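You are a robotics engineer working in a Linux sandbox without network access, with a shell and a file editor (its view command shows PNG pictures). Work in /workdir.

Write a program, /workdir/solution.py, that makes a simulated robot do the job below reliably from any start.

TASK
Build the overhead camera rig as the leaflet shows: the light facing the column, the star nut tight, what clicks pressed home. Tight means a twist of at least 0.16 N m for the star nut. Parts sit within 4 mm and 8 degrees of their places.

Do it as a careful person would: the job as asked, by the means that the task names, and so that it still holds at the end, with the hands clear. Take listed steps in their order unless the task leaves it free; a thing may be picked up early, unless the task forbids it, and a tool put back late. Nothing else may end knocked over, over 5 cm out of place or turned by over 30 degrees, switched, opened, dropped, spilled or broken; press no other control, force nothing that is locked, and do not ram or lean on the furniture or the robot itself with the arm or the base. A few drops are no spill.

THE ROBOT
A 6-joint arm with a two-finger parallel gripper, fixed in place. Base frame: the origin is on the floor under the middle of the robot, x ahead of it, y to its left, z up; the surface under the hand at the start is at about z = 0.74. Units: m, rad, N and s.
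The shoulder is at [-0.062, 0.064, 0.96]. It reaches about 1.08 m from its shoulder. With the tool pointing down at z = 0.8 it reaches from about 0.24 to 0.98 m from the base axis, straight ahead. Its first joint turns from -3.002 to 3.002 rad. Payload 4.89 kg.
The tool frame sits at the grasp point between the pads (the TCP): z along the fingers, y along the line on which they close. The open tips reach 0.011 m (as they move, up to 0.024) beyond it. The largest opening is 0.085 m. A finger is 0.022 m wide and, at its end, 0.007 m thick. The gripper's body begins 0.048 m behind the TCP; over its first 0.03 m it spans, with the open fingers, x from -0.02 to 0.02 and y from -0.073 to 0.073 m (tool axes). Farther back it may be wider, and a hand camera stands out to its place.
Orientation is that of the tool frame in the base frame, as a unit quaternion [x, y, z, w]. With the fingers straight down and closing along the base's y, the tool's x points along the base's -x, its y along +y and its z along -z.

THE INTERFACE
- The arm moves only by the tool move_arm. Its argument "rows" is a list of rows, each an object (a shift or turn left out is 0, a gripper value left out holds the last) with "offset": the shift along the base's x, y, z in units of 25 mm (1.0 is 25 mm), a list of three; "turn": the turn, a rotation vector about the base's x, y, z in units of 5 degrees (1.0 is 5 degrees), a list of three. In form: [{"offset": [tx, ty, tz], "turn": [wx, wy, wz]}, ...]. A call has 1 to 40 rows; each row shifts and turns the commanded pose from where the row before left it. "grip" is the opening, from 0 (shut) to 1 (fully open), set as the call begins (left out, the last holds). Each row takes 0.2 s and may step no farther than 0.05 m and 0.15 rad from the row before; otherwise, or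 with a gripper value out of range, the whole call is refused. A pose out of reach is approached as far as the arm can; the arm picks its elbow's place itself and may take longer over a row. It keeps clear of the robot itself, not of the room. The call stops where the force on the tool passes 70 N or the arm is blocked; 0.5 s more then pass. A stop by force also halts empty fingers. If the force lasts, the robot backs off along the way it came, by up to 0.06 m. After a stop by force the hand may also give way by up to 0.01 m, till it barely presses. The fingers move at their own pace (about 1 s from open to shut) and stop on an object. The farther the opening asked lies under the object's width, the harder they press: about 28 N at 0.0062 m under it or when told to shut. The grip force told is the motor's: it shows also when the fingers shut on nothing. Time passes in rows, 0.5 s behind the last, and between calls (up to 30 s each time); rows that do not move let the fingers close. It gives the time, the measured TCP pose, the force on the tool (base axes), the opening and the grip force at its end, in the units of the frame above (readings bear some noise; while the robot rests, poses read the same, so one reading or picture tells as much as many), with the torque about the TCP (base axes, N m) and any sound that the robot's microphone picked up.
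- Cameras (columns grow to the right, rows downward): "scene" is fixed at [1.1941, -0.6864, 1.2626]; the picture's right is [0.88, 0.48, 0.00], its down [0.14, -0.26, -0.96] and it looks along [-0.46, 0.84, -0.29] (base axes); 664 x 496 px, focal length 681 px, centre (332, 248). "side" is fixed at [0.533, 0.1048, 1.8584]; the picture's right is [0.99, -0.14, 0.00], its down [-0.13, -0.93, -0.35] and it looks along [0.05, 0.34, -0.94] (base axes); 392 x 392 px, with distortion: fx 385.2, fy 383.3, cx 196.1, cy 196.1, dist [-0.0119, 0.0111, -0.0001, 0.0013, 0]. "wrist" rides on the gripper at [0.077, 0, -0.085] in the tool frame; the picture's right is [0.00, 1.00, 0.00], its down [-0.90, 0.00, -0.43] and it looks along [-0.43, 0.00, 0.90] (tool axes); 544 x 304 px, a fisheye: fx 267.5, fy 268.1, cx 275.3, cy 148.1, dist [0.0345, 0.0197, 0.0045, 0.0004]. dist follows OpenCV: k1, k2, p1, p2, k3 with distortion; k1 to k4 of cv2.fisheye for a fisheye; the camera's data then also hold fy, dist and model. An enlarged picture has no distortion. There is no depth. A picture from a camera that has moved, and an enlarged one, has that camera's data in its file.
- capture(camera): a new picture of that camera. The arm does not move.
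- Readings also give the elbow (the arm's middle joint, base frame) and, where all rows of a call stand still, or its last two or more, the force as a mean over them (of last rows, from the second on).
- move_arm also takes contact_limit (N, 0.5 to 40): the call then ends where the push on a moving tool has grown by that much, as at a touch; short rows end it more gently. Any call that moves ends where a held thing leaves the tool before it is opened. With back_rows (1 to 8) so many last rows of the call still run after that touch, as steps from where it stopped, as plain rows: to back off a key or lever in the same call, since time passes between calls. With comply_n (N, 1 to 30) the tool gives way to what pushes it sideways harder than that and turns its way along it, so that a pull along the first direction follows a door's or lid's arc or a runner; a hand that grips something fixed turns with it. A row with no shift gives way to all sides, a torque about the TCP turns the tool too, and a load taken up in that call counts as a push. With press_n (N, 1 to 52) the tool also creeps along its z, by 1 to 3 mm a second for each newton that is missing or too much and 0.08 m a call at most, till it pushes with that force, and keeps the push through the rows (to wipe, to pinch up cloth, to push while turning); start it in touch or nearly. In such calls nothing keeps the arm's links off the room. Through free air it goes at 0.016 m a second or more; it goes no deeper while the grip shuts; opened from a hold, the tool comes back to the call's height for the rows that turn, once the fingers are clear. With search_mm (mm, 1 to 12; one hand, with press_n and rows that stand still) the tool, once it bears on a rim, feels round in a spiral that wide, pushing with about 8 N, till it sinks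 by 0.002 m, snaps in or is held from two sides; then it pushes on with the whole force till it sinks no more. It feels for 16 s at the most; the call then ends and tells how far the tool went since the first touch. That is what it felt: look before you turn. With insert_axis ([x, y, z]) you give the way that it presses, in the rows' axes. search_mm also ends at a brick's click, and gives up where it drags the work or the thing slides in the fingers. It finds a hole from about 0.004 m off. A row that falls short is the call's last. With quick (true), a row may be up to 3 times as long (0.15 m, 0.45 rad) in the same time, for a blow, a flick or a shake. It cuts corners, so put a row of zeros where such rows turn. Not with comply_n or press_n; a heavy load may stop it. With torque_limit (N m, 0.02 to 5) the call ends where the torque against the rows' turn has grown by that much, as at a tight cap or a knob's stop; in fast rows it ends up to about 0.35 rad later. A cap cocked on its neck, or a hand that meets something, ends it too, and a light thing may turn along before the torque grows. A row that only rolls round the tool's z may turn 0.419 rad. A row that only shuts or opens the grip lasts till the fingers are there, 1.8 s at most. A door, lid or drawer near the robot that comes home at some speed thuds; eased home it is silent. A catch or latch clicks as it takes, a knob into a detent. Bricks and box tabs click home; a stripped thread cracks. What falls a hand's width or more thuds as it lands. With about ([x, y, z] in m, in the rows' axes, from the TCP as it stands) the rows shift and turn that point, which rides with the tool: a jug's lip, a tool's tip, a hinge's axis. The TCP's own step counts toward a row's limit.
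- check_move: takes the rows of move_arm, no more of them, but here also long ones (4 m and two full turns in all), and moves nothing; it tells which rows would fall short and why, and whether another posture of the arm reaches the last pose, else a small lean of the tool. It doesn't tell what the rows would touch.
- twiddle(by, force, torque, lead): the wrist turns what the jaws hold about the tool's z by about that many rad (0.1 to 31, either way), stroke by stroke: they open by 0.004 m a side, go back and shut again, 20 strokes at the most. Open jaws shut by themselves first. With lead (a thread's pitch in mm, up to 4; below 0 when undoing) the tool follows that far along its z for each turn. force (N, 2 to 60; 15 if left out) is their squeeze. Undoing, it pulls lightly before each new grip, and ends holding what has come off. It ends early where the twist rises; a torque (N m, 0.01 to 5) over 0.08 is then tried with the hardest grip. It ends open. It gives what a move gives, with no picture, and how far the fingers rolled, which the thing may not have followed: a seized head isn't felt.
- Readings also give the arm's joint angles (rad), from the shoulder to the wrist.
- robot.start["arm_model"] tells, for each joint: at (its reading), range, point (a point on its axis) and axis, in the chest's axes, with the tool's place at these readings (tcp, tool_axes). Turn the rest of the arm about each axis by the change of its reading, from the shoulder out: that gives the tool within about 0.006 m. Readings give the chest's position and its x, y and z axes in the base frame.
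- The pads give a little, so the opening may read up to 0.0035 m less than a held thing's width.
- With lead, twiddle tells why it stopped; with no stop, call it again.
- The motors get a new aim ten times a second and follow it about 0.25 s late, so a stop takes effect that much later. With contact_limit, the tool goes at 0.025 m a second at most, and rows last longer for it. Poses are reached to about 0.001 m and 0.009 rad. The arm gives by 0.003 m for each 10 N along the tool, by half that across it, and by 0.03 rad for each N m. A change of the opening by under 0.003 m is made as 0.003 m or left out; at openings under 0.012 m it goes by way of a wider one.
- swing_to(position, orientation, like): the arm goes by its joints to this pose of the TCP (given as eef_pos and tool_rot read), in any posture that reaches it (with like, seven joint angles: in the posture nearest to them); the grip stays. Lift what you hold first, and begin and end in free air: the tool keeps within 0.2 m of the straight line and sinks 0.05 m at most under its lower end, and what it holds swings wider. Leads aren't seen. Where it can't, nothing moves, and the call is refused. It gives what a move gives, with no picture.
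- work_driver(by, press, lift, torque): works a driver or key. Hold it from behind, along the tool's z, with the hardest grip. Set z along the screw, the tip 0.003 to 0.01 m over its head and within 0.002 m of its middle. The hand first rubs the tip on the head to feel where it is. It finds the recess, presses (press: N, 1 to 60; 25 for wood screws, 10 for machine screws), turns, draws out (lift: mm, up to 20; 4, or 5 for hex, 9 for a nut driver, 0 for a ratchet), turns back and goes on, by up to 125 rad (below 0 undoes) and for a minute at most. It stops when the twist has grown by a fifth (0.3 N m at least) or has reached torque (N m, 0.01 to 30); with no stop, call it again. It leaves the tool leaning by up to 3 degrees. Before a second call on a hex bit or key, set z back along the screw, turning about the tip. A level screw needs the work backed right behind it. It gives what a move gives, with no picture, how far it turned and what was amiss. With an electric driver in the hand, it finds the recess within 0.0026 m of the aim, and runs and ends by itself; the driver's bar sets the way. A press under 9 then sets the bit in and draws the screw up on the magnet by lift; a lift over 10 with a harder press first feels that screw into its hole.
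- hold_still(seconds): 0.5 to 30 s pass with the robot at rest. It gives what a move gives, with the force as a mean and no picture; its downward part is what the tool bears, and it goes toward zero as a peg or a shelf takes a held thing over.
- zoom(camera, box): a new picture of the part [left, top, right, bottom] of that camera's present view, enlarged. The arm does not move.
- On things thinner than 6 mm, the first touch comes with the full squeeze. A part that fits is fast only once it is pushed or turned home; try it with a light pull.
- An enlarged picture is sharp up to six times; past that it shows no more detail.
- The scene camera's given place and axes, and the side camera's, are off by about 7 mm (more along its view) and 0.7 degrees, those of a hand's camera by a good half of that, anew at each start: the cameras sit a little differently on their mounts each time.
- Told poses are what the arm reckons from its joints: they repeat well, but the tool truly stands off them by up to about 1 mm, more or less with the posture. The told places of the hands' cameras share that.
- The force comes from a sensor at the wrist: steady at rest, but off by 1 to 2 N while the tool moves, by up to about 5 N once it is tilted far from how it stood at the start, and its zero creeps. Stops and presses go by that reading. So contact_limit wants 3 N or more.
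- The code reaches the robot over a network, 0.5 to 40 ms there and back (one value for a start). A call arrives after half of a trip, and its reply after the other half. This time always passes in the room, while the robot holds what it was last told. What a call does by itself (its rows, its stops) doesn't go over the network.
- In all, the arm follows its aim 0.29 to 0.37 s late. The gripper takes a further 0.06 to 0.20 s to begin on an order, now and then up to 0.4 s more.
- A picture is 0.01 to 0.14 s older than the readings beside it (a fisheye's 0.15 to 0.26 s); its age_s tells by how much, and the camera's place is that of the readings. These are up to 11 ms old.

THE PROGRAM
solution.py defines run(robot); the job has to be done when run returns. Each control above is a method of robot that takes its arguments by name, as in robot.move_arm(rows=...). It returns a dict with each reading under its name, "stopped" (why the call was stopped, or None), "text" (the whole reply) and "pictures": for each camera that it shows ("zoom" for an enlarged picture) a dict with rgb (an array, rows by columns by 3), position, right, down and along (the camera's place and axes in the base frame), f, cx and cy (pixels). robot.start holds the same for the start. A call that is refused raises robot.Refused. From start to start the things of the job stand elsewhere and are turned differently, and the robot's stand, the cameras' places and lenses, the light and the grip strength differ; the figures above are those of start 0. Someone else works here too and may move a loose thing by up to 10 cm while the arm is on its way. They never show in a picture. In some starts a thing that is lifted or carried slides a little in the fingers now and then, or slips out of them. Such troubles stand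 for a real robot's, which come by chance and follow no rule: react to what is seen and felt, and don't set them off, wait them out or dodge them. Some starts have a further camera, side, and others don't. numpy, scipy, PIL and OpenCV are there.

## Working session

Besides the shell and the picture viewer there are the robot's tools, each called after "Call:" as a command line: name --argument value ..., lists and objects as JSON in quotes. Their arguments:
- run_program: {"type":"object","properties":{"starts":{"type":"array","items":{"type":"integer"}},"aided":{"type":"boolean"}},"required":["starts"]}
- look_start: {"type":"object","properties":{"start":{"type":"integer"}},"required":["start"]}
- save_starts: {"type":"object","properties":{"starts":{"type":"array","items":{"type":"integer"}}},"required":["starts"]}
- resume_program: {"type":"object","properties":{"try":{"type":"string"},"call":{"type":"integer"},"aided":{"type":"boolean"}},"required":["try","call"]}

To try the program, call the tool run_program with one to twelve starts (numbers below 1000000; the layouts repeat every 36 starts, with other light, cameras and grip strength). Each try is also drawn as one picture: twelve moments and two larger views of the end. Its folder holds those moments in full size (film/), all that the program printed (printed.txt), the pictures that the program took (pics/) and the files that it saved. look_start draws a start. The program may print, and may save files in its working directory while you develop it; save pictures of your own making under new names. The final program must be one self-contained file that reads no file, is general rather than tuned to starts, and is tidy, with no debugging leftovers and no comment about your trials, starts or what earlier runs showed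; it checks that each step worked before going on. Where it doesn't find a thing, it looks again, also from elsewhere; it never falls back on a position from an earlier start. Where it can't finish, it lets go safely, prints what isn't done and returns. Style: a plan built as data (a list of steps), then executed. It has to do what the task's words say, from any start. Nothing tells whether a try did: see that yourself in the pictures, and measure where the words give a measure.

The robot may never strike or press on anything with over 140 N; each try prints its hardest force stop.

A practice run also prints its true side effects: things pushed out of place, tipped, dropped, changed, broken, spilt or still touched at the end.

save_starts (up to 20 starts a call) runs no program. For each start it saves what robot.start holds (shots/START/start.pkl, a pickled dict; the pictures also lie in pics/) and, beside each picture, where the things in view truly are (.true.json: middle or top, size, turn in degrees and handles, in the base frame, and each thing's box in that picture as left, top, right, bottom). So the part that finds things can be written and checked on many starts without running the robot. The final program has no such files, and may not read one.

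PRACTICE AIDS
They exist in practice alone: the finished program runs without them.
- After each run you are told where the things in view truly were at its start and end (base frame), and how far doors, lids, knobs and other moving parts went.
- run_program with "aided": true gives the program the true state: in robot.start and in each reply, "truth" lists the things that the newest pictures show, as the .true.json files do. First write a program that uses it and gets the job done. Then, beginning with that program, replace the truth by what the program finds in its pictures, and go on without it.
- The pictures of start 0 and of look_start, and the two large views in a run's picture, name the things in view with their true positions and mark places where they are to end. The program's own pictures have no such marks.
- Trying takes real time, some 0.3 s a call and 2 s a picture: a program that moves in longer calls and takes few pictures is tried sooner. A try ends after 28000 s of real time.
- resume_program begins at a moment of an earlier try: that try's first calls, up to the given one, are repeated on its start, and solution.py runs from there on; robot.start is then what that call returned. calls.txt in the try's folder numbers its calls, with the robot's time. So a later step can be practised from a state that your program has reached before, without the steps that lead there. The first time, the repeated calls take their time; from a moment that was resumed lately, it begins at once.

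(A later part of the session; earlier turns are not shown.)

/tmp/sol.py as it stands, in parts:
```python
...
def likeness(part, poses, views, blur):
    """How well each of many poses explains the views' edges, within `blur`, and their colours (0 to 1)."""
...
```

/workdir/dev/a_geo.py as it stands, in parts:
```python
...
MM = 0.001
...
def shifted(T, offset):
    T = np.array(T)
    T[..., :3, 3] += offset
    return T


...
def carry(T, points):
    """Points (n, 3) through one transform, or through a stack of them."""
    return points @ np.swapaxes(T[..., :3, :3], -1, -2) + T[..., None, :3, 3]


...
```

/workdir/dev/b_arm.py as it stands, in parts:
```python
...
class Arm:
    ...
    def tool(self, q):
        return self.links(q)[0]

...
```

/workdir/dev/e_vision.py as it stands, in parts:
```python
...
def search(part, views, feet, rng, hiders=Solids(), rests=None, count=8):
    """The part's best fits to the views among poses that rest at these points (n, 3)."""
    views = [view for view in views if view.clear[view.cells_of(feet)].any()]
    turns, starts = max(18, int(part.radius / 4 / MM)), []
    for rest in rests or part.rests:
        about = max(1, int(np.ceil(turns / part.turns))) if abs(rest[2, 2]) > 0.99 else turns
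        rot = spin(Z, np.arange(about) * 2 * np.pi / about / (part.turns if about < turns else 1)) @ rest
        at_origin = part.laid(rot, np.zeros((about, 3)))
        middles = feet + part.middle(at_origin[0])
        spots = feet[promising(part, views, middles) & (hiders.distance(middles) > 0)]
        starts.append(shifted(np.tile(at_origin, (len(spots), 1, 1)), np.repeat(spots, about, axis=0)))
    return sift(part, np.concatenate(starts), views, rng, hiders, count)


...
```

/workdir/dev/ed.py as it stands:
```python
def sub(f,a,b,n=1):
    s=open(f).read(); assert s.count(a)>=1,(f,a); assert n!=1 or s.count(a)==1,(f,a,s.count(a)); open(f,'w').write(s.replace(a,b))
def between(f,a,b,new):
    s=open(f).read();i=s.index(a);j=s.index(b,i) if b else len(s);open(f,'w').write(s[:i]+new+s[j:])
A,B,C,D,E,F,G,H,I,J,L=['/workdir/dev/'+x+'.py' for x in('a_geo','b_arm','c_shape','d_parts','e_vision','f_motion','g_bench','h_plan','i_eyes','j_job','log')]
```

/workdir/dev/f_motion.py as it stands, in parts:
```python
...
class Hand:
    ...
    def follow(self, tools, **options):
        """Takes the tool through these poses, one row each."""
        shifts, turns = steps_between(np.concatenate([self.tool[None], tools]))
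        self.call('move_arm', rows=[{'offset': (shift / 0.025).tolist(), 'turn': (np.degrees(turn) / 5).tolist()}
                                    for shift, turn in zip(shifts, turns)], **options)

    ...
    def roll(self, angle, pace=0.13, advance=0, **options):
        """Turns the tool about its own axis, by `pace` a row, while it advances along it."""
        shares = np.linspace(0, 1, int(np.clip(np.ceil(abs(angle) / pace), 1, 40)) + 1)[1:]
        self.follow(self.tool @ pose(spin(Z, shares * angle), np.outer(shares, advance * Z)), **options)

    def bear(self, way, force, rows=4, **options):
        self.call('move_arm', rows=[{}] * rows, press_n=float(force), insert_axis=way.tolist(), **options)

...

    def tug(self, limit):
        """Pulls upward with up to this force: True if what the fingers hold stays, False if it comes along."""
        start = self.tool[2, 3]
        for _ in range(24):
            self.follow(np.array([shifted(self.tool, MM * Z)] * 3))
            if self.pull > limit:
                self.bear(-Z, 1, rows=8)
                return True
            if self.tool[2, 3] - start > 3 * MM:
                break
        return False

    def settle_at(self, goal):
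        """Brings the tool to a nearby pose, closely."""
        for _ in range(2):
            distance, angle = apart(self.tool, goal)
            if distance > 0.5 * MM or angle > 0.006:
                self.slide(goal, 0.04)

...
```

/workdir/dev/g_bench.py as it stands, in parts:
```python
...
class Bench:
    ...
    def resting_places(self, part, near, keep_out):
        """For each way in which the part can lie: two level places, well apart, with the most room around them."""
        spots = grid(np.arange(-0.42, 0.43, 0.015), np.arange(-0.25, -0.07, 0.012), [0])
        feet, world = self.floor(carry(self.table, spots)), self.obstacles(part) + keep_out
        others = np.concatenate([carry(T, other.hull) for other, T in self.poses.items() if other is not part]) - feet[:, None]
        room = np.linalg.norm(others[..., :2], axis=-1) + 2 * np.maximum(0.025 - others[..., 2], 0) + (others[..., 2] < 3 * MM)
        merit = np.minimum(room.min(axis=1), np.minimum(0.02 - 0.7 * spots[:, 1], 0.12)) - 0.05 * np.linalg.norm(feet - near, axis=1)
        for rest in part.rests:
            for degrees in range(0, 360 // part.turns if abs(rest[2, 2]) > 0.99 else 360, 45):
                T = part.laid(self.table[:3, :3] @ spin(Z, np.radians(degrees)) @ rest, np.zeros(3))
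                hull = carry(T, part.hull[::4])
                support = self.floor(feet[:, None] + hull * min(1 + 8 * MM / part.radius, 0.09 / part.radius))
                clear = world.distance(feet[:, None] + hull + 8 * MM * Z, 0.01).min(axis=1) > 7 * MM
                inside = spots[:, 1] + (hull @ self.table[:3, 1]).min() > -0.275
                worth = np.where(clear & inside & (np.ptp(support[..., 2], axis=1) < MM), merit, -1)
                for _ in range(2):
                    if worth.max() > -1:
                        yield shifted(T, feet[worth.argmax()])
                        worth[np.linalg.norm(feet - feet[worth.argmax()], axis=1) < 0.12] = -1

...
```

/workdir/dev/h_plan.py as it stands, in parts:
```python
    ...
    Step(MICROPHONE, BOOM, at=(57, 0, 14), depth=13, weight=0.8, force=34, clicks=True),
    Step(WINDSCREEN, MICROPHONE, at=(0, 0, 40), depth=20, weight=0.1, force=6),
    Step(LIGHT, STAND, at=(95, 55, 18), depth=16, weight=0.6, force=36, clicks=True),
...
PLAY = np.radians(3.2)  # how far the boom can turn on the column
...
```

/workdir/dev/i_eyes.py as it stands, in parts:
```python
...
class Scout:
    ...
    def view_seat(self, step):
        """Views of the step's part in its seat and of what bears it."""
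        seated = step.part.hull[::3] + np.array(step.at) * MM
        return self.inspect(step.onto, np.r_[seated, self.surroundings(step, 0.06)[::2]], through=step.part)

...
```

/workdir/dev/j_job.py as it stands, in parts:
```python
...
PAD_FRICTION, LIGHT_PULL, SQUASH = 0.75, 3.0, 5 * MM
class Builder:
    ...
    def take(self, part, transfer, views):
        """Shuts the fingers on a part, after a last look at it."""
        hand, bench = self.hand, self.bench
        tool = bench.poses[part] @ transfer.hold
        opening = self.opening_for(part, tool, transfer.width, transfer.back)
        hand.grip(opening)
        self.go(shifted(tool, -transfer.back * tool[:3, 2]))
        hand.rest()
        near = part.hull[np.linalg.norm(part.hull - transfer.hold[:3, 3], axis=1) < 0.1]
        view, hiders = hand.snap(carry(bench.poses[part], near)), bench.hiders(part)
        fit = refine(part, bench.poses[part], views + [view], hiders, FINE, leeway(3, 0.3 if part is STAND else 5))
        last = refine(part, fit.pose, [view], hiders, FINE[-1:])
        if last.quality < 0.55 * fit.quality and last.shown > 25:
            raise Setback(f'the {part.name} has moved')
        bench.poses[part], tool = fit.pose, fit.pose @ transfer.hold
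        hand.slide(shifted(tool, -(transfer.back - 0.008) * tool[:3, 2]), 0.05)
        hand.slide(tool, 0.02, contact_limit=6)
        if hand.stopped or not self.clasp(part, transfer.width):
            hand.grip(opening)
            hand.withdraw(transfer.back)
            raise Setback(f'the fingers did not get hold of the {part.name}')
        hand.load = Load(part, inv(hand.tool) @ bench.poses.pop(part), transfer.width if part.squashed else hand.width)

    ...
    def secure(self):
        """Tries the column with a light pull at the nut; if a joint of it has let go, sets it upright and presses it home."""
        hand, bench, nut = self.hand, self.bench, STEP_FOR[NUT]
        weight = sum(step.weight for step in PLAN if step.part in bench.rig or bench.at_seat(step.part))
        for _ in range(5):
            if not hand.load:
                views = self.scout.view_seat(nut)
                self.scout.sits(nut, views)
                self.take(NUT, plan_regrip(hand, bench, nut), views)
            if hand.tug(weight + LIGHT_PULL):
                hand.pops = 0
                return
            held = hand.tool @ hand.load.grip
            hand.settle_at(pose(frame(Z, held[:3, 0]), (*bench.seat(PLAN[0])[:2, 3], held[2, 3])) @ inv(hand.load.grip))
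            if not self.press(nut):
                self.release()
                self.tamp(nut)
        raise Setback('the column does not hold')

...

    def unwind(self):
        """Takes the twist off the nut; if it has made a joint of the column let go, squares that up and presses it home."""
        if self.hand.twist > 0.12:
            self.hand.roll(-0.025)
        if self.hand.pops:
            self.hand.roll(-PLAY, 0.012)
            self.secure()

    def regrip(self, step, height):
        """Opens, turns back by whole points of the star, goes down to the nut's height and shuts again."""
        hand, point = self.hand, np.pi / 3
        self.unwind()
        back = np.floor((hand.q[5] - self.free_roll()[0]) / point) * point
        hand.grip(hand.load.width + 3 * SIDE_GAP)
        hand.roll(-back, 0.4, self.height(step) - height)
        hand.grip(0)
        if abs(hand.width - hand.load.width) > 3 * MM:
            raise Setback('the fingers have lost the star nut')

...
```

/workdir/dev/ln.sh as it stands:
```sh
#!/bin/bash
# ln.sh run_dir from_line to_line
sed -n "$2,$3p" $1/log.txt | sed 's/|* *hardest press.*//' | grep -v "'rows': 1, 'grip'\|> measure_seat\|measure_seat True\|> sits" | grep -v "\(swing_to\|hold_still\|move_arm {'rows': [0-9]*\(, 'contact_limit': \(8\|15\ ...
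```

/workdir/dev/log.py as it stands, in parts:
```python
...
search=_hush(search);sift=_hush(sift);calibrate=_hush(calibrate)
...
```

View /tmp/m.png

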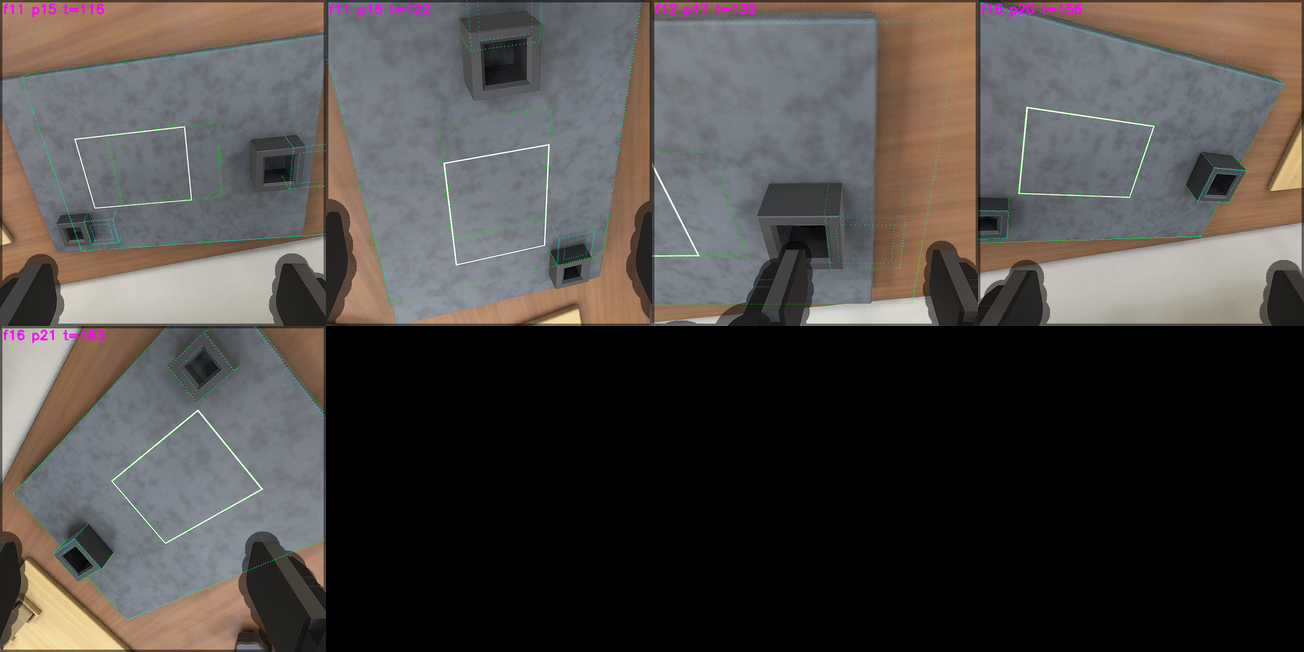

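```bash
cd /workdir; W=170 dev/ln.sh runs/035_start8 340 480 | grep -v "press_n"
```

```text
 772.3 follow boom True [-4.6 3.25 -0.02]
 772.3 > locate counterweight #374
 789.7 fit 63 counterweight [62,63] q=0.73 n=337 moved [-0.31 0.58 -1.53] [-1.16 1.23 0.93] at [216.97 816.29 759.2] tilt 13.9
 789.7 fit 64 counterweight [62,63] q=0.71 n=337 moved [-0.05 -0.28 0.29] [-0.05 -0.09 -0.25] at [216.91 816.01 759.5] tilt 14.0
 789.7 transfer counterweight 0.5 w 0.0475 z [0 0.26 -0.97] at [0 -2.91 25.86] stop None
 789.7 > take counterweight #382
 800.4 fit 65 counterweight [62,63,64] q=0.73 n=520 moved [-0.15 1.36 0.07] [-0.13 0.07 0.23] at [216.77 817.38 759.57] tilt 14.0
 800.4 fit 66 counterweight [64] q=0.72 n=183 moved [-0.09 0.17 0.37] [-0.41 0.04 0.23] at [216.67 817.55 759.94] tilt 14.3
 809.2 fit 67 counterweight [65] q=0.65 n=126 moved [0 0 -0.] [-0 0 0.] at [217.12 817.99 784.36] tilt 14.3
 809.2 load 4.2 N moved [0.25 0.39 0.07] [-0 -0.28 -0.04]
 809.2 > line_up counterweight #393
 821 fit 68 counterweight [66] q=0.80 n=126 moved [-0 -0 0.] [0 0 0.] at [544.05 325.73 1001.2] tilt 3.6
 821 load 3.2 N moved [-0.06 -0.8 -0.51] [-0 -0.15 -0.07]
 821 fit 69 boom [66] q=0.62 n=20 moved [-0.08 -0.09 0.01] [0.02 -0.02 -0.02] at [471.08 389.21 944.09] tilt 3.5
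 822.2 > lower counterweight #400
 825 #401 {10,cl: 4} [548.5 325.6 994.7] F [0.1 -0.4 -3.1] w 0.0471 21.5 
 829.3 #402 {18,cl: 4} [550.2 323.3 962.2] F [0.9 -0.7 -0.1] w 0.0471 22 
 829.3 height -0.1 0 0
 829.3 > press counterweight #402
 829.3 height -0 0 0
 842.4 fit 70 boom [67,68] q=0.36 n=109 moved [-0 -0 -0.] [0 -0 0.] at [472.34 383.56 943.24] tilt 2.5
 842.4 follow boom True [1.25 -5.65 -0.85]
 842.4 fit 71 counterweight [67,68] q=0.14 n=355 moved [-0.06 0.25 0.82] [-0.22 -0.9 -1.09] at [552.08 323.72 948.68] tilt 3.4
 842.4 sits False [9.9 -4.9 5.79 0.09]
 842.4 ! Setback in advance the counterweight does not sit
 842.4 = state 6 call 411
 842.4 > advance counterweight #411
 854 fit 72 boom [69,70] q=0.34 n=313 moved [0 0 0.] [0 0 0.] at [482.27 380.23 946.59] tilt 4.1
 854 follow boom True [9.94 -3.33 3.34]
 863.3 fit 73 boom [71,72] q=0.42 n=128 moved [0 0 0.] [0 0 -0.] at [482.19 379.49 948.36] tilt 4.4
 863.3 follow boom True [-0.08 -0.73 1.77]
 863.3 fit 74 counterweight [71,72] q=0.78 n=368 moved [1.33 -0.68 1.47] [-0.53 0.08 -2.6] at [560.15 314.87 943.42] tilt 4.0
 863.3 sits True [1.45 1.57 0.41 0.]
 863.3 = state 7 call 423
 863.3 > advance camera #423
 874 fit 75 boom [73,74] q=0.46 n=324 moved [0 0 -0.] [-0 -0 -0.] at [483 380.25 948.39] tilt 4.3
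 874 follow boom True [0.81 0.76 0.03]
 874 > locate camera #430
 890.9 fit 76 camera [75,76] q=0.77 n=386 moved [0.01 0.18 -0.98] [-1.73 2.82 -0.96] at [747.77 337.51 779.2] tilt 0.4
 890.9 fit 77 camera [75,76] q=0.73 n=386 moved [-0.12 -0.1 0.08] [-0.09 0.17 0.05] at [747.66 337.41 779.28] tilt 0.2
 890.9 transfer camera 2.35 w 0.044 z [0.26 -0 -0.97] at [-4.08 0 60.24] stop None
 890.9 > take camera #438
 899.8 fit 78 camera [75,76,77] q=0.74 n=576 moved [1.2 -0.15 0.24] [0.06 0.03 0.01] at [748.86 337.26 779.52] tilt 0.2
 899.8 fit 79 camera [77] q=0.73 n=190 moved [0.01 -0.05 0.06] [0.1 0.09 -0.] at [748.86 337.22 779.59] tilt 0.2
 908.5 fit 80 camera [78] q=0.69 n=130 moved [0 -0 -0.] [-0 0 -0.] at [749.57 337.72 804.59] tilt 0.5
 908.5 load 1.8 N moved [-0.03 -0.44 0.04] [-0.14 -0.41 0.13]
 908.5 > line_up camera #449
 921 fit 81 camera [79] q=0.68 n=129 moved [-0 -0 -0.] [0 0 -0.] at [418.74 434.26 982.96] tilt 4.9
 921 load 1.2 N moved [0.4 0.53 -0.11] [0.11 -0.41 0.09]
 921 fit 82 boom [79] q=0.57 n=134 moved [0.43 -0.82 -0.03] [0.09 0.03 0.2] at [483.42 379.43 948.37] tilt 4.3
 923.2 > lower camera #457
 925.9 #458 {10,cl: 4} [423.1 430.4 995.4] F [0.3 -0.3 -1.] w 0.0439 21.8 
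 928.6 #459 {10,cl: 4} [422.4 430.8 977.1] F [0.2 -0.2 0.] w 0.0439 21.4 
 928.6 height -1.2 0 0
 928.6 > press camera #459
 928.6 height -0 0 0
 942 fit 83 boom [80,81] q=0.17 n=180 moved [0 0 -0.] [-0 0 -0.] at [483.42 379.43 948.37] tilt 4.3
 942 follow boom False [0 0 0.]
 942 fit 84 camera [80,81] q=0.22 n=352 moved [-1.79 0.78 -2.45] [0.27 -0.17 0.06] at [415.71 435.74 946.67] tilt 4.4
 942 sits False [9.6 -13.64 6.16 0.06]
 942 ! Setback in advance the camera does not sit
 942 = state 8 call 469
 942 > advance camera #469
 954.7 fit 85 boom [82,83] q=0.20 n=241 moved [-0 -0 -0.] [-0 -0 0.] at [483.42 379.43 948.36] tilt 4.3
 954.7 follow boom False [0 0 0.]
 954.7 > measure_stand #476
 970.6 fit 86 stand [84,85] q=0.67 n=365 moved [0.78 0.33 -0.2] [-0.01 -0.06 -0.22] at [431.75 425.54 761.8] tilt 0.1
 970.6 fit 87 stand [84,85] q=0.67 n=365 moved [-0.02 0.01 -0.2] [-0.01 -0.06 0.] at [431.75 425.53 761.8] tilt 0.1
 970.6 fit 88 stand [84,85] q=0.38 n=382 moved [-0.22 0.22 -0.23] [0.03 -0.02 0.04] at [409.38 444.57 761.77] tilt 0.0
 992.1 fit 89 boom [86,87,88] q=0.14 n=380 moved [-0 -0 -0.] [-0 -0 0.] at [483.35 379.53 948.25] tilt 4.2
 992.1 follow boom False [0 0 0.]
 992.1 measure_seat False
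 992.1 ! Setback in advance the boom is not in its place
 992.1 = state 9 call 496
 992.1 > advance boom #496
1009.4 fit 90 silver column [89,90] q=0.61 n=189 moved [-0 0 0.] [-0 -0 -0.] at [499.53 366.55 903.72] tilt 2.6
1009.4 follow silver column True [-4.27 2.94 0.17]
1024.4 fit 91 silver column [91,92] q=0.55 n=142 moved [-0 0 0.] [-0 -0 -0.] at [499.22 366.33 904.27] tilt 2.5
1024.4 follow silver column True [-0.32 -0.22 0.55]
1024.4 fit 92 boom [91,92] q=0.46 n=222 moved [0.84 1.45 -0.19] [-0.68 1.25 0.22] at [472.41 390.41 944.62] tilt 2.0
1024.4 sits True [1.3 -0.5 1.42 0.26]
1024.4 = state 10 call 512
1024.4 > advance counterweight #512
1034.6 fit 93 boom [93,94] q=0.52 n=273 moved [0 0 -0.] [0 -0 -0.] at [472.27 389.78 944.15] tilt 2.6
1034.6 follow boom True [-0.14 -0.63 -0.47]
1043.8 fit 94 boom [95,96] q=0.50 n=123 moved [-0 -0 -0.] [-0 0 0.] at [472.48 388.98 943.14] tilt 3.0
1043.8 follow boom True [0.21 -0.8 -1.02]
1043.8 fit 95 counterweight [95,96] q=0.80 n=349 moved [-1.04 -0.37 0.85] [0.2 0.55 2.52] at [548 324.58 950.25] tilt 2.5
1043.8 sits True [1.17 0.89 0.57 0.]
1043.8 = state 11 call 524
1043.8 > advance camera #524
1055.5 fit 96 boom [97,98] q=0.51 n=213 moved [0 0 0.] [-0 0 -0.] at [472.48 390.32 943.7] tilt 1.5
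1055.5 follow boom True [0 1.33 0.57]
1066.2 fit 97 boom [99,100] q=0.48 n=173 moved [0 0 0.] [-0 0 -0.] at [472.84 390.29 943.5] tilt 1.7
1066.2 follow boom True [0.36 -0.02 -0.2]
1066.2 fit 98 camera [99,100] q=0.71 n=357 moved [-0.76 -0.96 0.99] [0.38 -1.18 -0.3] at [406.02 444.11 936.46] tilt 2.2
1066.2 sits True [0.79 0.99 1.23 0.34]
1066.2 = state 12 call 537
1066.2 > advance battery #537
1077 follow boom True [-0.06 -0.42 0.2]
1077 fit 99 camera [101,102] q=0.57 n=354 moved [0 -0 0.] [0 0 0.] at [407.22 443.41 936.15] tilt 2.1
```

```bash
cd /workdir; grep -n "heard\|> secure\|> tamp\|> screw\|> advance" runs/035_start8/log.txt | sed 's/move_arm.*w 0/w 0/' | cut -c1-160 | head -60; n=$(grep -n "> advance counterweight" runs/035_start8/log.txt | head -1 | cut -d: -f1); W=170 dev/ln.sh runs/035_start8 $((n-32)) $((n+2))
```

```text
13:  65.5 > advance black column #38
120: 301.6 > tamp black column #143
126: 320.9    #152 w 0.0 11.6  heard: snap
136: 335.7 > advance silver column #161
171: 403.8    #201 w 0.0221 22.0  heard: snap
183: 429.6 > advance boom #214
223: 504.5 > advance star nut #255
253: 562.9 > screw star nut #290
293: 708.3    #330 w 0.0329 21.7  heard: pop
295: 710.1    #332 w 0.0329 21.5  heard: snap
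298: 712.9    #335 w 0.0329 21.4  heard: pop
300: 714.7 > secure  #336
311: 728.0    #346 w 0.0329 21.7  heard: snap
320: 739.3 > secure  #353
322: 742.0    #355 w 0.0329 22.4  heard: pop
337: 760.2 > advance counterweight #367
378: 842.4 > advance counterweight #411
389: 863.3 > advance camera #423
431: 942.0 > advance camera #469
444: 992.1 > advance boom #496
455:1024.4 > advance counterweight #512
466:1043.8 > advance camera #524
477:1066.2 > advance battery #537
512:1150.0    #579 w 0.0299 21.7  heard: snap
525:1166.8 > advance microphone #590
554:1232.8 > advance microphone #626
588:1310.9    #667 w 0.0221 21.6  heard: snap
600:1327.5 > advance windscreen #678
637:1396.1 > tamp windscreen #720
651:1420.0 > advance light #733
680:1493.6 > advance light #768
717:1574.1    #811 w 0.02 21.4  heard: snap
 721.9 > press star nut #342
 723.4 #343 {4,press_n: 6.0} [504.3 363.8 971.5] F [0.7 0.1 8.] w 0.0329 21.7 
 724.9 #344 {4,press_n: 10.0} [503.9 364.3 971.4] F [1 -0.2 10.4] w 0.0329 21.7 
 726.5 #345 {4,press_n: 14.0} [503.9 364.2 971.1] F [0.4 -0.3 12.2] w 0.0329 21.4 
 728 #346 {4,press_n: 16.05} [503.7 365.2 970.4] F [-0.2 3.8 15.3] w 0.0329 21.7 heard: snap
 730.3 #347 {8,press_n: 1.0} [503.6 365.2 970.4] F [2.2 4.9 1.7] w 0.0329 21.3 
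 730.3 height 1.3 0 2
 739.3 #353 {8,press_n: 1.0} [503.7 365.3 970.5] F [0.3 4.8 2.2] w 0.0329 21.8 
 739.3 > secure #353
 742 #355 {3} [503.5 364 970.3] F [-0.5 2 -2.3] w 0.0329 22.4 heard: pop
 747 #358 {8,press_n: 1.0} [503.9 364.5 971.7] F [-0.4 0.6 0.3] w 0.0329 21.5 
 760.2 fit 58 silver column [58,59] q=0.14 n=41 moved [-0 -0 -0.] [0 0 0.] at [503.79 363.58 903.6] tilt 0.2
 760.2 follow silver column False [0 0 0.]
 760.2 fit 59 star nut [58,59] q=0.74 n=399 moved [-6.51 2.95 1.77] [-1.15 -1.8 7.63] at [497.23 366.7 950.37] tilt 2.3
 760.2 fit 60 star nut [58,59] q=0.74 n=399 moved [-6.51 2.96 1.77] [-0.76 -2.05 -12.31] at [497.23 366.7 950.38] tilt 2.3
 760.2 fit 61 star nut [58,59] q=0.27 n=375 moved [-5.27 3.54 0.85] [-0.57 -0.36 11.56] at [498.47 367.28 949.45] tilt 0.9
 760.2 sits True [6.77 1.8 2.15 0.]
 760.2 = state 5 call 367
 760.2 > advance counterweight #367
 772.3 fit 62 boom [60,61] q=0.63 n=262 moved [0 0 0.] [0 0 -0.] at [471.16 389.3 944.09] tilt 3.5
```

```bash
cd /workdir; sed -n '288,327p' runs/035_start8/log.txt | sed "s/move_arm //; s/  */ /g; s/'//g; s/rows: //" | cut -c1-170;  W=170 dev/ln.sh runs/035_start8 500 524
```

```text
 703.6 #325 {1} [502.8 366.6 970.5] F [ 0. -0.3 0.4] M [0.06, -0.01, 0.16] w 0.0329 22.2 
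 704.5 #326 {1} [502.9 366.7 970.5] F [ 0.1 -0.5 0.1] M [0.09, -0.02, 0.15] w 0.0329 21.5 
 705.5 #327 {1} [502.9 366.5 970.5] F [0.1 0.7 0.2] M [-0.02, 0.0, 0.17] w 0.0329 22.2 
 706.4 #328 {1} [503. 366.7 970.5] F [0.3 0.2 0.4] M [0.03, 0.03, 0.18] w 0.0329 21.8 
 707.3 #329 {1} [503.1 366.5 970.5] F [0. 0.5 0.3] M [0.12, 0.04, 0.2] w 0.0329 21.8 
 708.3 #330 {1} [503.1 366.2 970.3] F [-0.1 -0.7 0.2] M [-0.1, -0.04, 0.04] w 0.0329 21.7 heard: pop
 709.2 #331 {1} [503.2 366.5 970.3] F [-0.1 0.8 0.1] M [-0.02, -0.03, 0.23] w 0.0329 22.1 
 710.1 #332 {1} [503. 366.6 970.3] F [-0.1 0.4 0.1] M [-0.02, 0.16, 0.25] w 0.0329 21.5 heard: snap
 711.1 #333 {1} [503.1 366.7 970.2] F [ 0.2 0. -0.1] M [0.04, 0.01, 0.25] w 0.0329 21.8 
 712.0 #334 {1} [503.1 366.6 970.2] F [0.1 1.2 0.3] M [-0.08, 0.17, 0.28] w 0.0329 21.7 
 712.9 #335 {1} [503. 366.6 970.3] F [-0.3 0. 0. ] M [0.05, 0.01, -0.01] w 0.0329 21.4 heard: pop
 714.7 #336 {5} [503. 366.5 970.3] F [-0.3 0.3 0. ] M [0.03, -0.04, -0.06] w 0.0329 21.5 
 714.7 > secure #336
 716.0 #337 {3} [502.9 366.5 970.3] F [-0.3 -0.3 -2.8] M [0.06, -0.06, -0.01] w 0.0329 21.6 
 717.3 #338 {3} [503.1 366.5 971.5] F [-0.5 -0.7 -2.1] M [0.1, -0.1, 0.0] w 0.0329 22.5 
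 718.7 #339 {3} [503. 366.5 972.7] F [-0.4 -0.1 -3.5] M [0.01, -0.09, 0.0] w 0.0329 21.7 
 720.0 #340 {3} [502.8 366.7 973.5] F [-0.7 -0.3 -4.1] M [0.06, -0.13, 0.01] w 0.0329 22.1 
 720.9 #341 {1} [504.1 363.3 973.3] F [ 1.1 0.5 -3.5] M [-0.02, -0.32, -0.08] w 0.0329 22.0 
 721.9 #342 {1} [504. 363.2 973.3] F [ 1. 0.3 -3.2] M [-0.03, -0.35, -0.08] w 0.0329 21.4 
 721.9 > press star nut #342
 723.4 #343 {4, press_n: 6.0} [504.3 363.8 971.5] F [0.7 0.1 8. ] M [-0.03, -0.29, 0.0] w 0.0329 21.7 
 724.9 #344 {4, press_n: 10.0} [503.9 364.3 971.4] F [ 1. -0.2 10.4] M [-0.05, -0.21, -0.01] w 0.0329 21.7 
 726.5 #345 {4, press_n: 14.0} [503.9 364.2 971.1] F [ 0.4 -0.3 12.2] M [-0.06, -0.23, 0.0] w 0.0329 21.4 
 728.0 #346 {4, press_n: 16.05} [503.7 365.2 970.4] F [-0.2 3.8 15.3] M [0.1, -0.12, -0.03] w 0.0329 21.7 heard: snap
 730.3 #347 {8, press_n: 1.0} [503.6 365.2 970.4] F [2.2 4.9 1.7] M [0.13, -0.22, -0.03] w 0.0329 21.3 
 730.3 height 1.3 0 2
 731.7 #348 {3} [503.7 365.2 970.4] F [ 0.2 5.2 -0.7] M [0.23, -0.16, -0.01] w 0.0329 20.9 
 733.0 #349 {3} [503.5 365.3 970.5] F [ 2.5 6.1 -2.8] M [0.22, -0.16, -0.01] w 0.0329 21.9 
 734.3 #350 {3} [503.6 365.3 970.5] F [ 1. 6. -4.8] M [0.19, -0.18, -0.04] w 0.0329 21.7 
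 735.7 #351 {3} [503.6 365.3 970.5] F [ 1.6 6.1 -6.2] M [0.23, -0.08, -0.04] w 0.0329 22.0 
 737.0 #352 {3} [503.6 365.3 970.5] F [ 2.1 6.2 -9. ] M [0.21, -0.12, -0.03] w 0.0329 22.0 
 739.3 #353 {8, press_n: 1.0} [503.7 365.3 970.5] F [0.3 4.8 2.2] M [0.23, 0.0, -0.03] w 0.0329 21.8 
 739.3 > secure #353
 740.7 #354 {3} [503.7 365.2 970.5] F [0.6 5.4 0.3] M [0.04, -0.05, -0.06] w 0.0329 21.3 
 742.0 #355 {3} [503.5 364. 970.3] F [-0.5 2. -2.3] M [0.16, -0.04, -0.12] w 0.0329 22.4 heard: pop
 743.3 #356 {3} [503.4 364.4 970.3] F [ 0.1 1.1 -5.6] M [0.12, 0.04, -0.08] w 0.0329 22.1 
 744.7 #357 {3} [503.9 364.3 972.2] F [-0.6 0.2 -4. ] M [0.18, -0.06, -0.07] w 0.0329 22.0 
 747.0 #358 {8, press_n: 1.0} [503.9 364.5 971.7] F [-0.4 0.6 0.3] M [0.1, 0.04, -0.05] w 0.0329 21.5 
 748.3 #359 {1, grip: 0.552} [503.7 363.7 970.6] F [-0.6 -0.1 0.4] M [0.04, -0.06, 0.0] w 0.0471 0.2 
 749.7 #360 {3} [ 503.6 363.6 1006.5] F [-0.2 -0.6 0. ] M [0.09, -0.03, -0.02] w 0.0471 0.0 
1140.3 fit 105 battery [107] q=0.71 n=99 moved [-0 -0 0.] [0 -0 -0.] at [404.09 445.58 987.7] tilt 0.3
1140.3 load -0.2 N moved [-1.22 0.05 2.01] [-0.2 -2.09 -0.07]
1140.3 fit 106 camera [107] q=0.66 n=89 moved [0.86 -0.17 0.23] [0.07 0.11 -0.04] at [408.08 443.24 936.38] tilt 2.0
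1142.5 > lower battery #575
1145.4 #576 {11,cl: 4} [413.6 438.1 994.4] F [-0.9 0.6 3.3] w 0.0299 21.8 
1145.4 height -1.4 0 0
1145.4 > press battery #576
1146.9 #577 {4,press_n: 6.0} [413.6 439 993.7] F [-2 1.1 4.8] w 0.0299 22 
1148.5 #578 {4,press_n: 10.0} [414.2 438.2 992.8] F [-1.9 1.8 6.1] w 0.0299 21.3 
1150 #579 {4,press_n: 14.0} [415.4 437.3 992.5] F [-2.1 1.8 12.8] w 0.0299 21.7 heard: snap
1152.3 #580 {8,press_n: 1.0} [414.7 437.4 994.9] F [2.7 -1.8 2.8] w 0.0299 21.2 
1152.3 height -0 1 0
1166.8 follow boom True [5.01 -3.44 1.49]
1166.8 fit 107 camera [108,109] q=0.56 n=234 moved [-0 0 -0.] [-0 -0 0.] at [411.36 441.07 936.49] tilt 1.9
1166.8 follow camera True [3.28 -2.16 0.12]
1166.8 fit 108 battery [108,109] q=0.80 n=298 moved [-0.28 -0.11 2.13] [0.21 0.58 0.19] at [410.19 441.88 976.35] tilt 1.4
1166.8 sits True [0.36 2.13 0.62 0.2]
1166.8 = state 13 call 590
```

```bash
cd /workdir; cat > dev/hs.py <<'E'
import sys,re,glob
for d in sys.argv[1:]:
    try: L=open(d+'/log.txt').read().split('\n')
    except: continue
    out=[];cur=''
    for i,l in enumerate(L):
        m=re.search(r'> sits (\w+)',l)
        if m: cur=m[1][:3]
        m=re.search(r'  sits (\w+) \[(.*)\]',l)
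        if m and cur in('bla','sil','bat','mic','lig'): out.append(f'{cur}{float(m[2].split()[1]):.1f}')
        m=re.search(r'> (tamp|secure) ?(\w*)',l)
        if m and m[2][:3]!='win': out.append(m[1][0].upper())
        for h in re.findall(r'heard: (.*)',l):
            f=re.search(r'F \[(.*?)\]',l);out.append('+'.join(w[0] for w in re.findall('snap|pop|click|thud|crack',h))+(f'{float(f[1].split()[2]):.0f}' if f else ''))
    print(d[5:],' '.join(out))
E
python3 dev/hs.py runs/03[345]_*
```

```text
033_start0 s17 bla1.4 s17 sil0.3 p-0 s-0 p-0 S s17 p0 S s19 s+p22 s1 bat0.5 s12 mic1.2
033_start1 s16 bla1.1 s17 sil0.3 p1 s0 p0 S s25 S t0 s19 bat0.4 s13 mic0.7 t-1
033_start12 s20 bla0.8 s14 sil0.0 p-0 S s22 p-6 S s0 s0 bat0.1 s19 mic0.6 t-0
033_start16 s16 bla0.8 s17 sil-0.8 p-1 s-1 p-0 S s11 S p16 s19 s1 bat0.4 s12 mic0.7
033_start3 bla2.2 T s18 bla1.1 s-0 sil0.3 p-1 s-0 p-1 S s13 p-5 s13 S bat1.5 T s20 bat0.4 s16 mic0.7 s2 p4 mic-1.9 s+p+p23 s0
033_start7 s12 bla1.3 s17 sil0.3 p0 S s18 S p14 s+s18 bat-0.4 s+p16 s22 mic1.2 s17 lig0.4 bat0.5 mic-4.1 mic-3.3 mic-4.3 mic-4.2 mic-4.1 mic-4.3 mic-4.2 s+p29 p-1 s+s43 p+p38 s-1 bat0.4 s24 p-1 p31 s-1 p-2 p+p+t+t+t-1 s+s+s14 mic0.4 S T T mic1.3
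034_start0 s20 bla1.0 s16 sil0.1 p-0 s0 p0 S s13 p-1 s12 S p14 s16 s0 bat0.4 s13 mic0.6 s4 s7 lig1.3 bat0.3
034_start1 t-0 s17 bla1.0 s20 sil0.3 p1 s0 p1 S s17 p-2 S s17 s22 bat0.8 s14 mic1.3 s15 lig0.7 bat0.2
034_start12 s14 bla1.1 s14 sil0.3 p-1 s-1 p-1 S s23 p-1 S s19 S s20 bat0.5 s14 mic1.6 s4 t2
034_start16 s24 bla0.6 s16 sil-0.1 p-0 s-1 p-0 S s14 S p11 s14 s+p18 s24 bat0.2 s11 mic1.2 s1 s15 lig0.5 bat0.7
034_start3 s15 bla0.7 sil0.6 T s18 sil0.4 p0 s-0 p-0 S s16 S bat1.7 T p13 s16 s31 bat0.3 s16 mic0.7 s-0 s16 lig0.5 bat0.4
034_start7 s16 bla1.2 s17 sil0.3 p0 s-0 p-0 S s12 S s19 bat-1.6 s16 mic0.8 s-1 s13 lig0.9 bat0.6
035_start10 s16 bla0.6 s14 sil-0.2 p-1 s-1 p-1 S s12 S p-0 S S s14 p11 s16 bat1.5 S T p19 s27 s2 bat0.3 s11 mic0.5 s-1 s16 lig0.5 bat0.3
035_start13 s16 bla1.2 s21 sil0.1 p-1 s0 p-0 S s25 S p19 s22 p27 s1 bat1.7 S T s+p17 s2 bat0.1 s13 mic1.7 s-0 s17 lig0.6 bat0.4
035_start14 s15 bla0.9 s21 sil0.1 p-0 S s13 p-7 S s22 s18 bat0.4 s16 mic0.4 s4 s9 lig1.2 bat0.4
035_start15 s16 bla1.4 s16 sil0.5 p0 s1 p0 S s17 S p0 S s13 p-3 s13 p14 s20 s+p18 s1 bat0.4 s17 mic0.8 s1 s16 lig0.7 bat0.8
035_start2 s16 bla1.1 s20 sil-0.2 p0 s0 p0 S s19 S s18 bat0.7 s20 mic0.9 s8 lig1.2 bat0.1
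035_start5 s15 bla1.1 s17 sil-0.2 p0 s-0 p-0 S s20 S s16 bat0.6 s11 mic1.1 s5 s12 lig0.7 bat0.2
035_start6 s21 bla0.8 s17 sil0.6 p-1 s-1 p-2 S s13 S s14 bat-0.5 s20 mic0.9 s-0 s13 lig0.3 bat0.2
035_start8 bla2.0 T s18 bla0.9 s14 sil0.7 p0 s0 p0 S s15 S p-2 s13 bat2.1 s14 mic0.4 s12 lig0.6 bat1.7
035_start9 s17 bla1.4 s17 sil0.1 p-0 s-0 p0 S s11 S p10 s13 s0 bat-0.1 s18 mic0.9 s-2 s17 lig0.6 bat0.5
```

```bash
cd /workdir; for d in runs/034_* runs/035_start{2,5,6,8,9,10,13,14,15}; do echo -n "${d:5} "; sed -n '/> advance windscreen/,/> advance light/p' $d/log.txt | grep "heard\|> lower\|> tamp\|sits [TF]\|Setback in adv\|> take" | sed 's/^ *[0-9.]* *//; s/#[0-9]* move_arm//; s/.rows.: //; s/ \[[^]]*\] F/ F/; s/ M .*heard/ heard/; s/windscreen #[0-9]*//; s/  */ /g' | tr '\n' ';' | cut -c1-330; echo; done
```

```text
034_start0 > take ;> lower ;> tamp ; {4, 'press_n': 6.0} F [ 0.9 -1.1 3.9] heard: snap;sits True [ 0.24 -0.29 0.07 0. ];

034_start1 > take ;> lower ;> tamp ;sits True [3.11 1.33 1.87 0.03];

034_start12 > take ;> lower ;> tamp ; {4, 'press_n': 6.0} F [ 0.1 -1.1 3.9] heard: snap;sits True [ 0.24 -0.08 0.11 0. ];

034_start16 > take ;> lower ;> tamp ; {15, 'contact_limit': 4} F [-0.4 0.7 0.9] heard: snap;sits True [2.21 0.14 0.95 0.01];

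034_start3 > take ;> lower ;> tamp ; {15, 'contact_limit': 4} F [ 0. 0.1 -0.2] heard: snap;sits True [ 0.8 -0.2 0.29 0. ];

034_start7 > take ;> lower ;> tamp ; {15, 'contact_limit': 4} F [ 0.2 1.1 -0.8] heard: snap;sits True [ 2.47 -0.15 0.65 0. ];

035_start2 > take ;> lower ;! Setback in advance the windscreen did not find its way in;> take ;> lower ;> tamp ;sits True [0.78 0.95 0.36 0. ];

035_start5 > take ;> lower ;> tamp ; {4, 'press_n': 6.0} F [-0.3 1. 4.9] heard: snap;sits True [0.19 0.38 0.41 0. ];

035_start6 > take ;> lower ;> tamp ; {15, 'contact_limit': 4} F [-0.9 0.4 -0.5] heard: snap;sits True [ 0.41 -0.1 0.32 0. ];

035_start8 > take ;> lower ;> tamp ;sits True [2.11 0.59 0.62 0. ];

035_start9 > take ;> lower ;> tamp ; {15, 'contact_limit': 4} F [ 0.1 -0.8 -1.5] heard: snap;sits True [ 0.53 -0.16 0.44 0. ];

035_start10 > take ;> lower ;> tamp ; {15, 'contact_limit': 4} F [ 0.3 -0.2 -0.6] heard: snap;sits True [ 0.31 -0.05 0.64 0. ];

035_start13 > take ;> lower ;> tamp ; {15, 'contact_limit': 4} F [ 1. 0.3 -0.4] heard: snap;sits True [0.09 0.64 0.52 0. ];

035_start14 > take ;> lower ;> tamp ;sits False [ 1.03 9.26 12.19 0.72];! Setback in advance the windscreen does not sit;sits False [ 1.04 9.34 12.09 0.69];> take ;> lower ;> tamp ; {4, 'press_n': 6.0} F [ 0.1 -0.3 4.5] heard: snap;sits True [0.25 0.39 0.24 0. ];

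035_start15 > take ;> lower ;> tamp ; {15, 'contact_limit': 4} F [ 0.6 -0.4 0.6] heard: snap;sits True [ 0.57 -0.12 0.31 0. ];
```

```bash
cd /workdir/dev; python3 - <<'E'
from ed import *
sub(E,'''        starts.append(shifted(np.tile(at_origin, (len(spots), 1, 1)), np.repeat(spots, about, axis=0)))
''','''        for some in np.array_split(spots, 1 + len(spots) * about // 40000):
            poses = shifted(np.tile(at_origin, (len(some), 1, 1)), np.repeat(some, about, axis=0))
            starts.append(poses[np.argsort(-likeness(part, poses, views, 4 * MM))[:2500]])
''')
sub(G,"carry(T, other.hull) for other","carry(T, other.hull[::3]) for other")
between(F,'    def tug(','    def settle_at(','''    def relax(self):
        """Gives way until what the fingers hold no longer pushes the tool sideways."""
        for _ in range(6):
            sideways = (self.wrench - self.idle)[0] * (1, 1, 0)
            if np.linalg.norm(sideways) < 1.5:
                break
            self.follow(np.array([shifted(self.tool, 0.2 * MM * sideways)] * 4))

    def tug(self, limit):
        """Pulls upward with up to this force: True if what the fingers hold stays, False if it comes along."""
        self.relax()
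        start, pops = self.tool[2, 3], self.pops
        for _ in range(24):
            self.follow(np.array([shifted(self.tool, MM * Z)] * 4))
            if self.pops > pops or self.tool[2, 3] - start > 3 * MM:
                break
            if self.pull > limit:
                self.bear(-Z, 1, rows=8)
                return self.pops == pops
        return False

''')
sub(J,'''        for _ in range(5):
            if not hand.load:
                views = self.scout.view_seat(nut)''','''        for attempt in range(6):
            if not hand.load:
                views = self.scout.view_seat(nut)''')
sub(J,'''            if hand.tug(weight + LIGHT_PULL):
                hand.pops = 0
                return
''','''            if hand.tug(weight + LIGHT_PULL) and (hand.clicks >= 0 or attempt > 1):
                hand.pops, hand.clicks = 0, max(hand.clicks, 0)
                return
''')
between(J,'    def unwind(','    def regrip(','''    def unwind(self):
        """Takes the twist off the nut; if it has made a joint of the column let go, squares that up."""
        if self.hand.twist > 0.12:
            self.hand.roll(-0.025)
        if self.hand.pops:
            self.hand.roll(-PLAY, 0.012)

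''')
sub(J,'''        self.unwind()
        back =''','''        self.unwind()
        if hand.pops:
            self.secure()
        back =''')
sub(J,'''        if last.quality < 0.55 * fit.quality and last.shown > 25:''','''        if last.quality < 0.55 * (fit.quality if views else 0.6) and last.shown > 25:''')
sub(H,"depth=20, weight=0.1, force=6),","depth=20, weight=0.1, force=14, clicks=True),")
E
grep -n "squashed" j_job.py; cd ..; n=$(grep -n "Setback in take" runs/035_start5/log.txt | head -1 | cut -d: -f1); W=170 dev/ln.sh runs/035_start5 $((n-8)) $((n+16)); echo;  n=$(grep -n "Setback in take" runs/035_start10/log.txt | head -1 | cut -d: -f1); W=170 dev/ln.sh runs/035_start10 $((n-12)) $((n+1))
```

```text
53:        hand.load = Load(part, inv(hand.tool) @ bench.poses.pop(part), transfer.width if part.squashed else hand.width)
58:        if not part.squashed:
134:        entered = THREAD + 3 * MM if step.twist else (step.depth - 8 if step.part.squashed else np.clip(step.depth / 2, 4, 6)) * MM
142:            if step.part.squashed:
146:            if attempt in (1, 2) and not step.part.squashed:
157:        elif self.height(step) > 1.5 * MM and not step.part.squashed:
397:            if part.squashed:
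 561.1 > locate star nut #274
 575.8 fit 59 star nut [57,58] q=0.85 n=378 moved [0.8 -0.37 -1.26] [0.2 -1.46 0.1] at [450.74 535.2 757.54] tilt 0.9
 575.8 fit 60 star nut [57,58] q=0.82 n=378 moved [-0.2 -0.14 0.24] [-0.01 0.15 -0.08] at [450.54 535.07 757.78] tilt 0.7
 575.8 transfer star nut 0.92 w 0.033 z [0 0 -1.] at [0 0 31.06] stop None
 575.8 > take star nut #281
 582.1 fit 61 star nut [57,58,59] q=0.45 n=573 moved [0.34 0.33 0.33] [-0.02 0.08 -0.02] at [450.88 535.4 758.11] tilt 0.7
 582.1 fit 62 star nut [59] q=0 n=196 moved [-0.08 -0.16 0.25] [-0.64 0.15 -0.1] at [450.8 535.24 758.36] tilt 0.8
 582.1 ! Setback in take the star nut has moved
 582.1 ! Setback in advance the star nut has moved
 582.1 = state 6 call 285
 582.1 > advance star nut #285
 599.8 fit 63 silver column [60,61] q=0.44 n=240 moved [0 0 0.] [-0 0 0.] at [560.37 312.05 903.61] tilt 0.0
 599.8 follow silver column True [0.21 0.01 0.01]
 599.8 > locate star nut #294
 615 fit 64 star nut [62,63] q=0 n=411 moved [4.14 -2.4 8.06] [9.17 -1.57 -8.58] at [454.68 532.67 765.84] tilt 9.5
 615 fit 65 star nut [62,63] q=0.32 n=22 moved [0.77 -0.42 2.43] [-0.21 1.46 5.38] at [431.28 585.38 781.72] tilt 24.2
 626.7 fit 66 star nut [64,65] q=0.08 n=405 moved [1.98 0.78 1.79] [0.64 4.31 10.48] at [433.26 586.16 783.51] tilt 19.8
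 626.7 fit 67 star nut [64,65] q=0.77 n=389 moved [-0.16 0.01 0.13] [0.14 0.06 0.11] at [426.68 589.35 757.85] tilt 0.8
 626.7 transfer star nut 1.08 w 0.033 z [0 0 -1.] at [0 0 31.06] stop None
 626.7 > take star nut #307

1053.2 > secure #479
1065.1 fit 93 silver column [82,83] q=0.19 n=42 moved [0 0 -0.] [-0 -0 -0.] at [519.14 464.13 903.31] tilt 0.3
1065.1 follow silver column False [0 0 0.]
1065.1 fit 94 star nut [82,83] q=0.80 n=396 moved [4.42 -2.97 1.15] [1.17 0.98 6.45] at [523.77 461.17 949.46] tilt 1.7
1065.1 fit 95 star nut [82,83] q=0.80 n=396 moved [4.42 -2.97 1.15] [0.88 1.16 -13.5] at [523.77 461.17 949.46] tilt 1.7
1065.1 fit 96 star nut [82,83] q=0.29 n=386 moved [2.52 -3.16 0.58] [-0.63 -0.26 -1.66] at [521.87 460.97 948.89] tilt 0.6
1065.1 sits True [5.07 1.17 1.5 0.]
1065.1 > take star nut #485
1074.2 fit 97 star nut [82,83,84] q=0.70 n=591 moved [-0.76 -0.36 0.01] [0.18 0.15 0.04] at [523.01 460.81 949.47] tilt 1.9
1074.2 fit 98 star nut [84] q=0.38 n=196 moved [-0.07 0.05 0.13] [0.09 -0.02 0.04] at [522.94 460.86 949.59] tilt 2.0
1074.2 ! Setback in take the star nut has moved
1074.2 ! Setback in secure the star nut has moved
```

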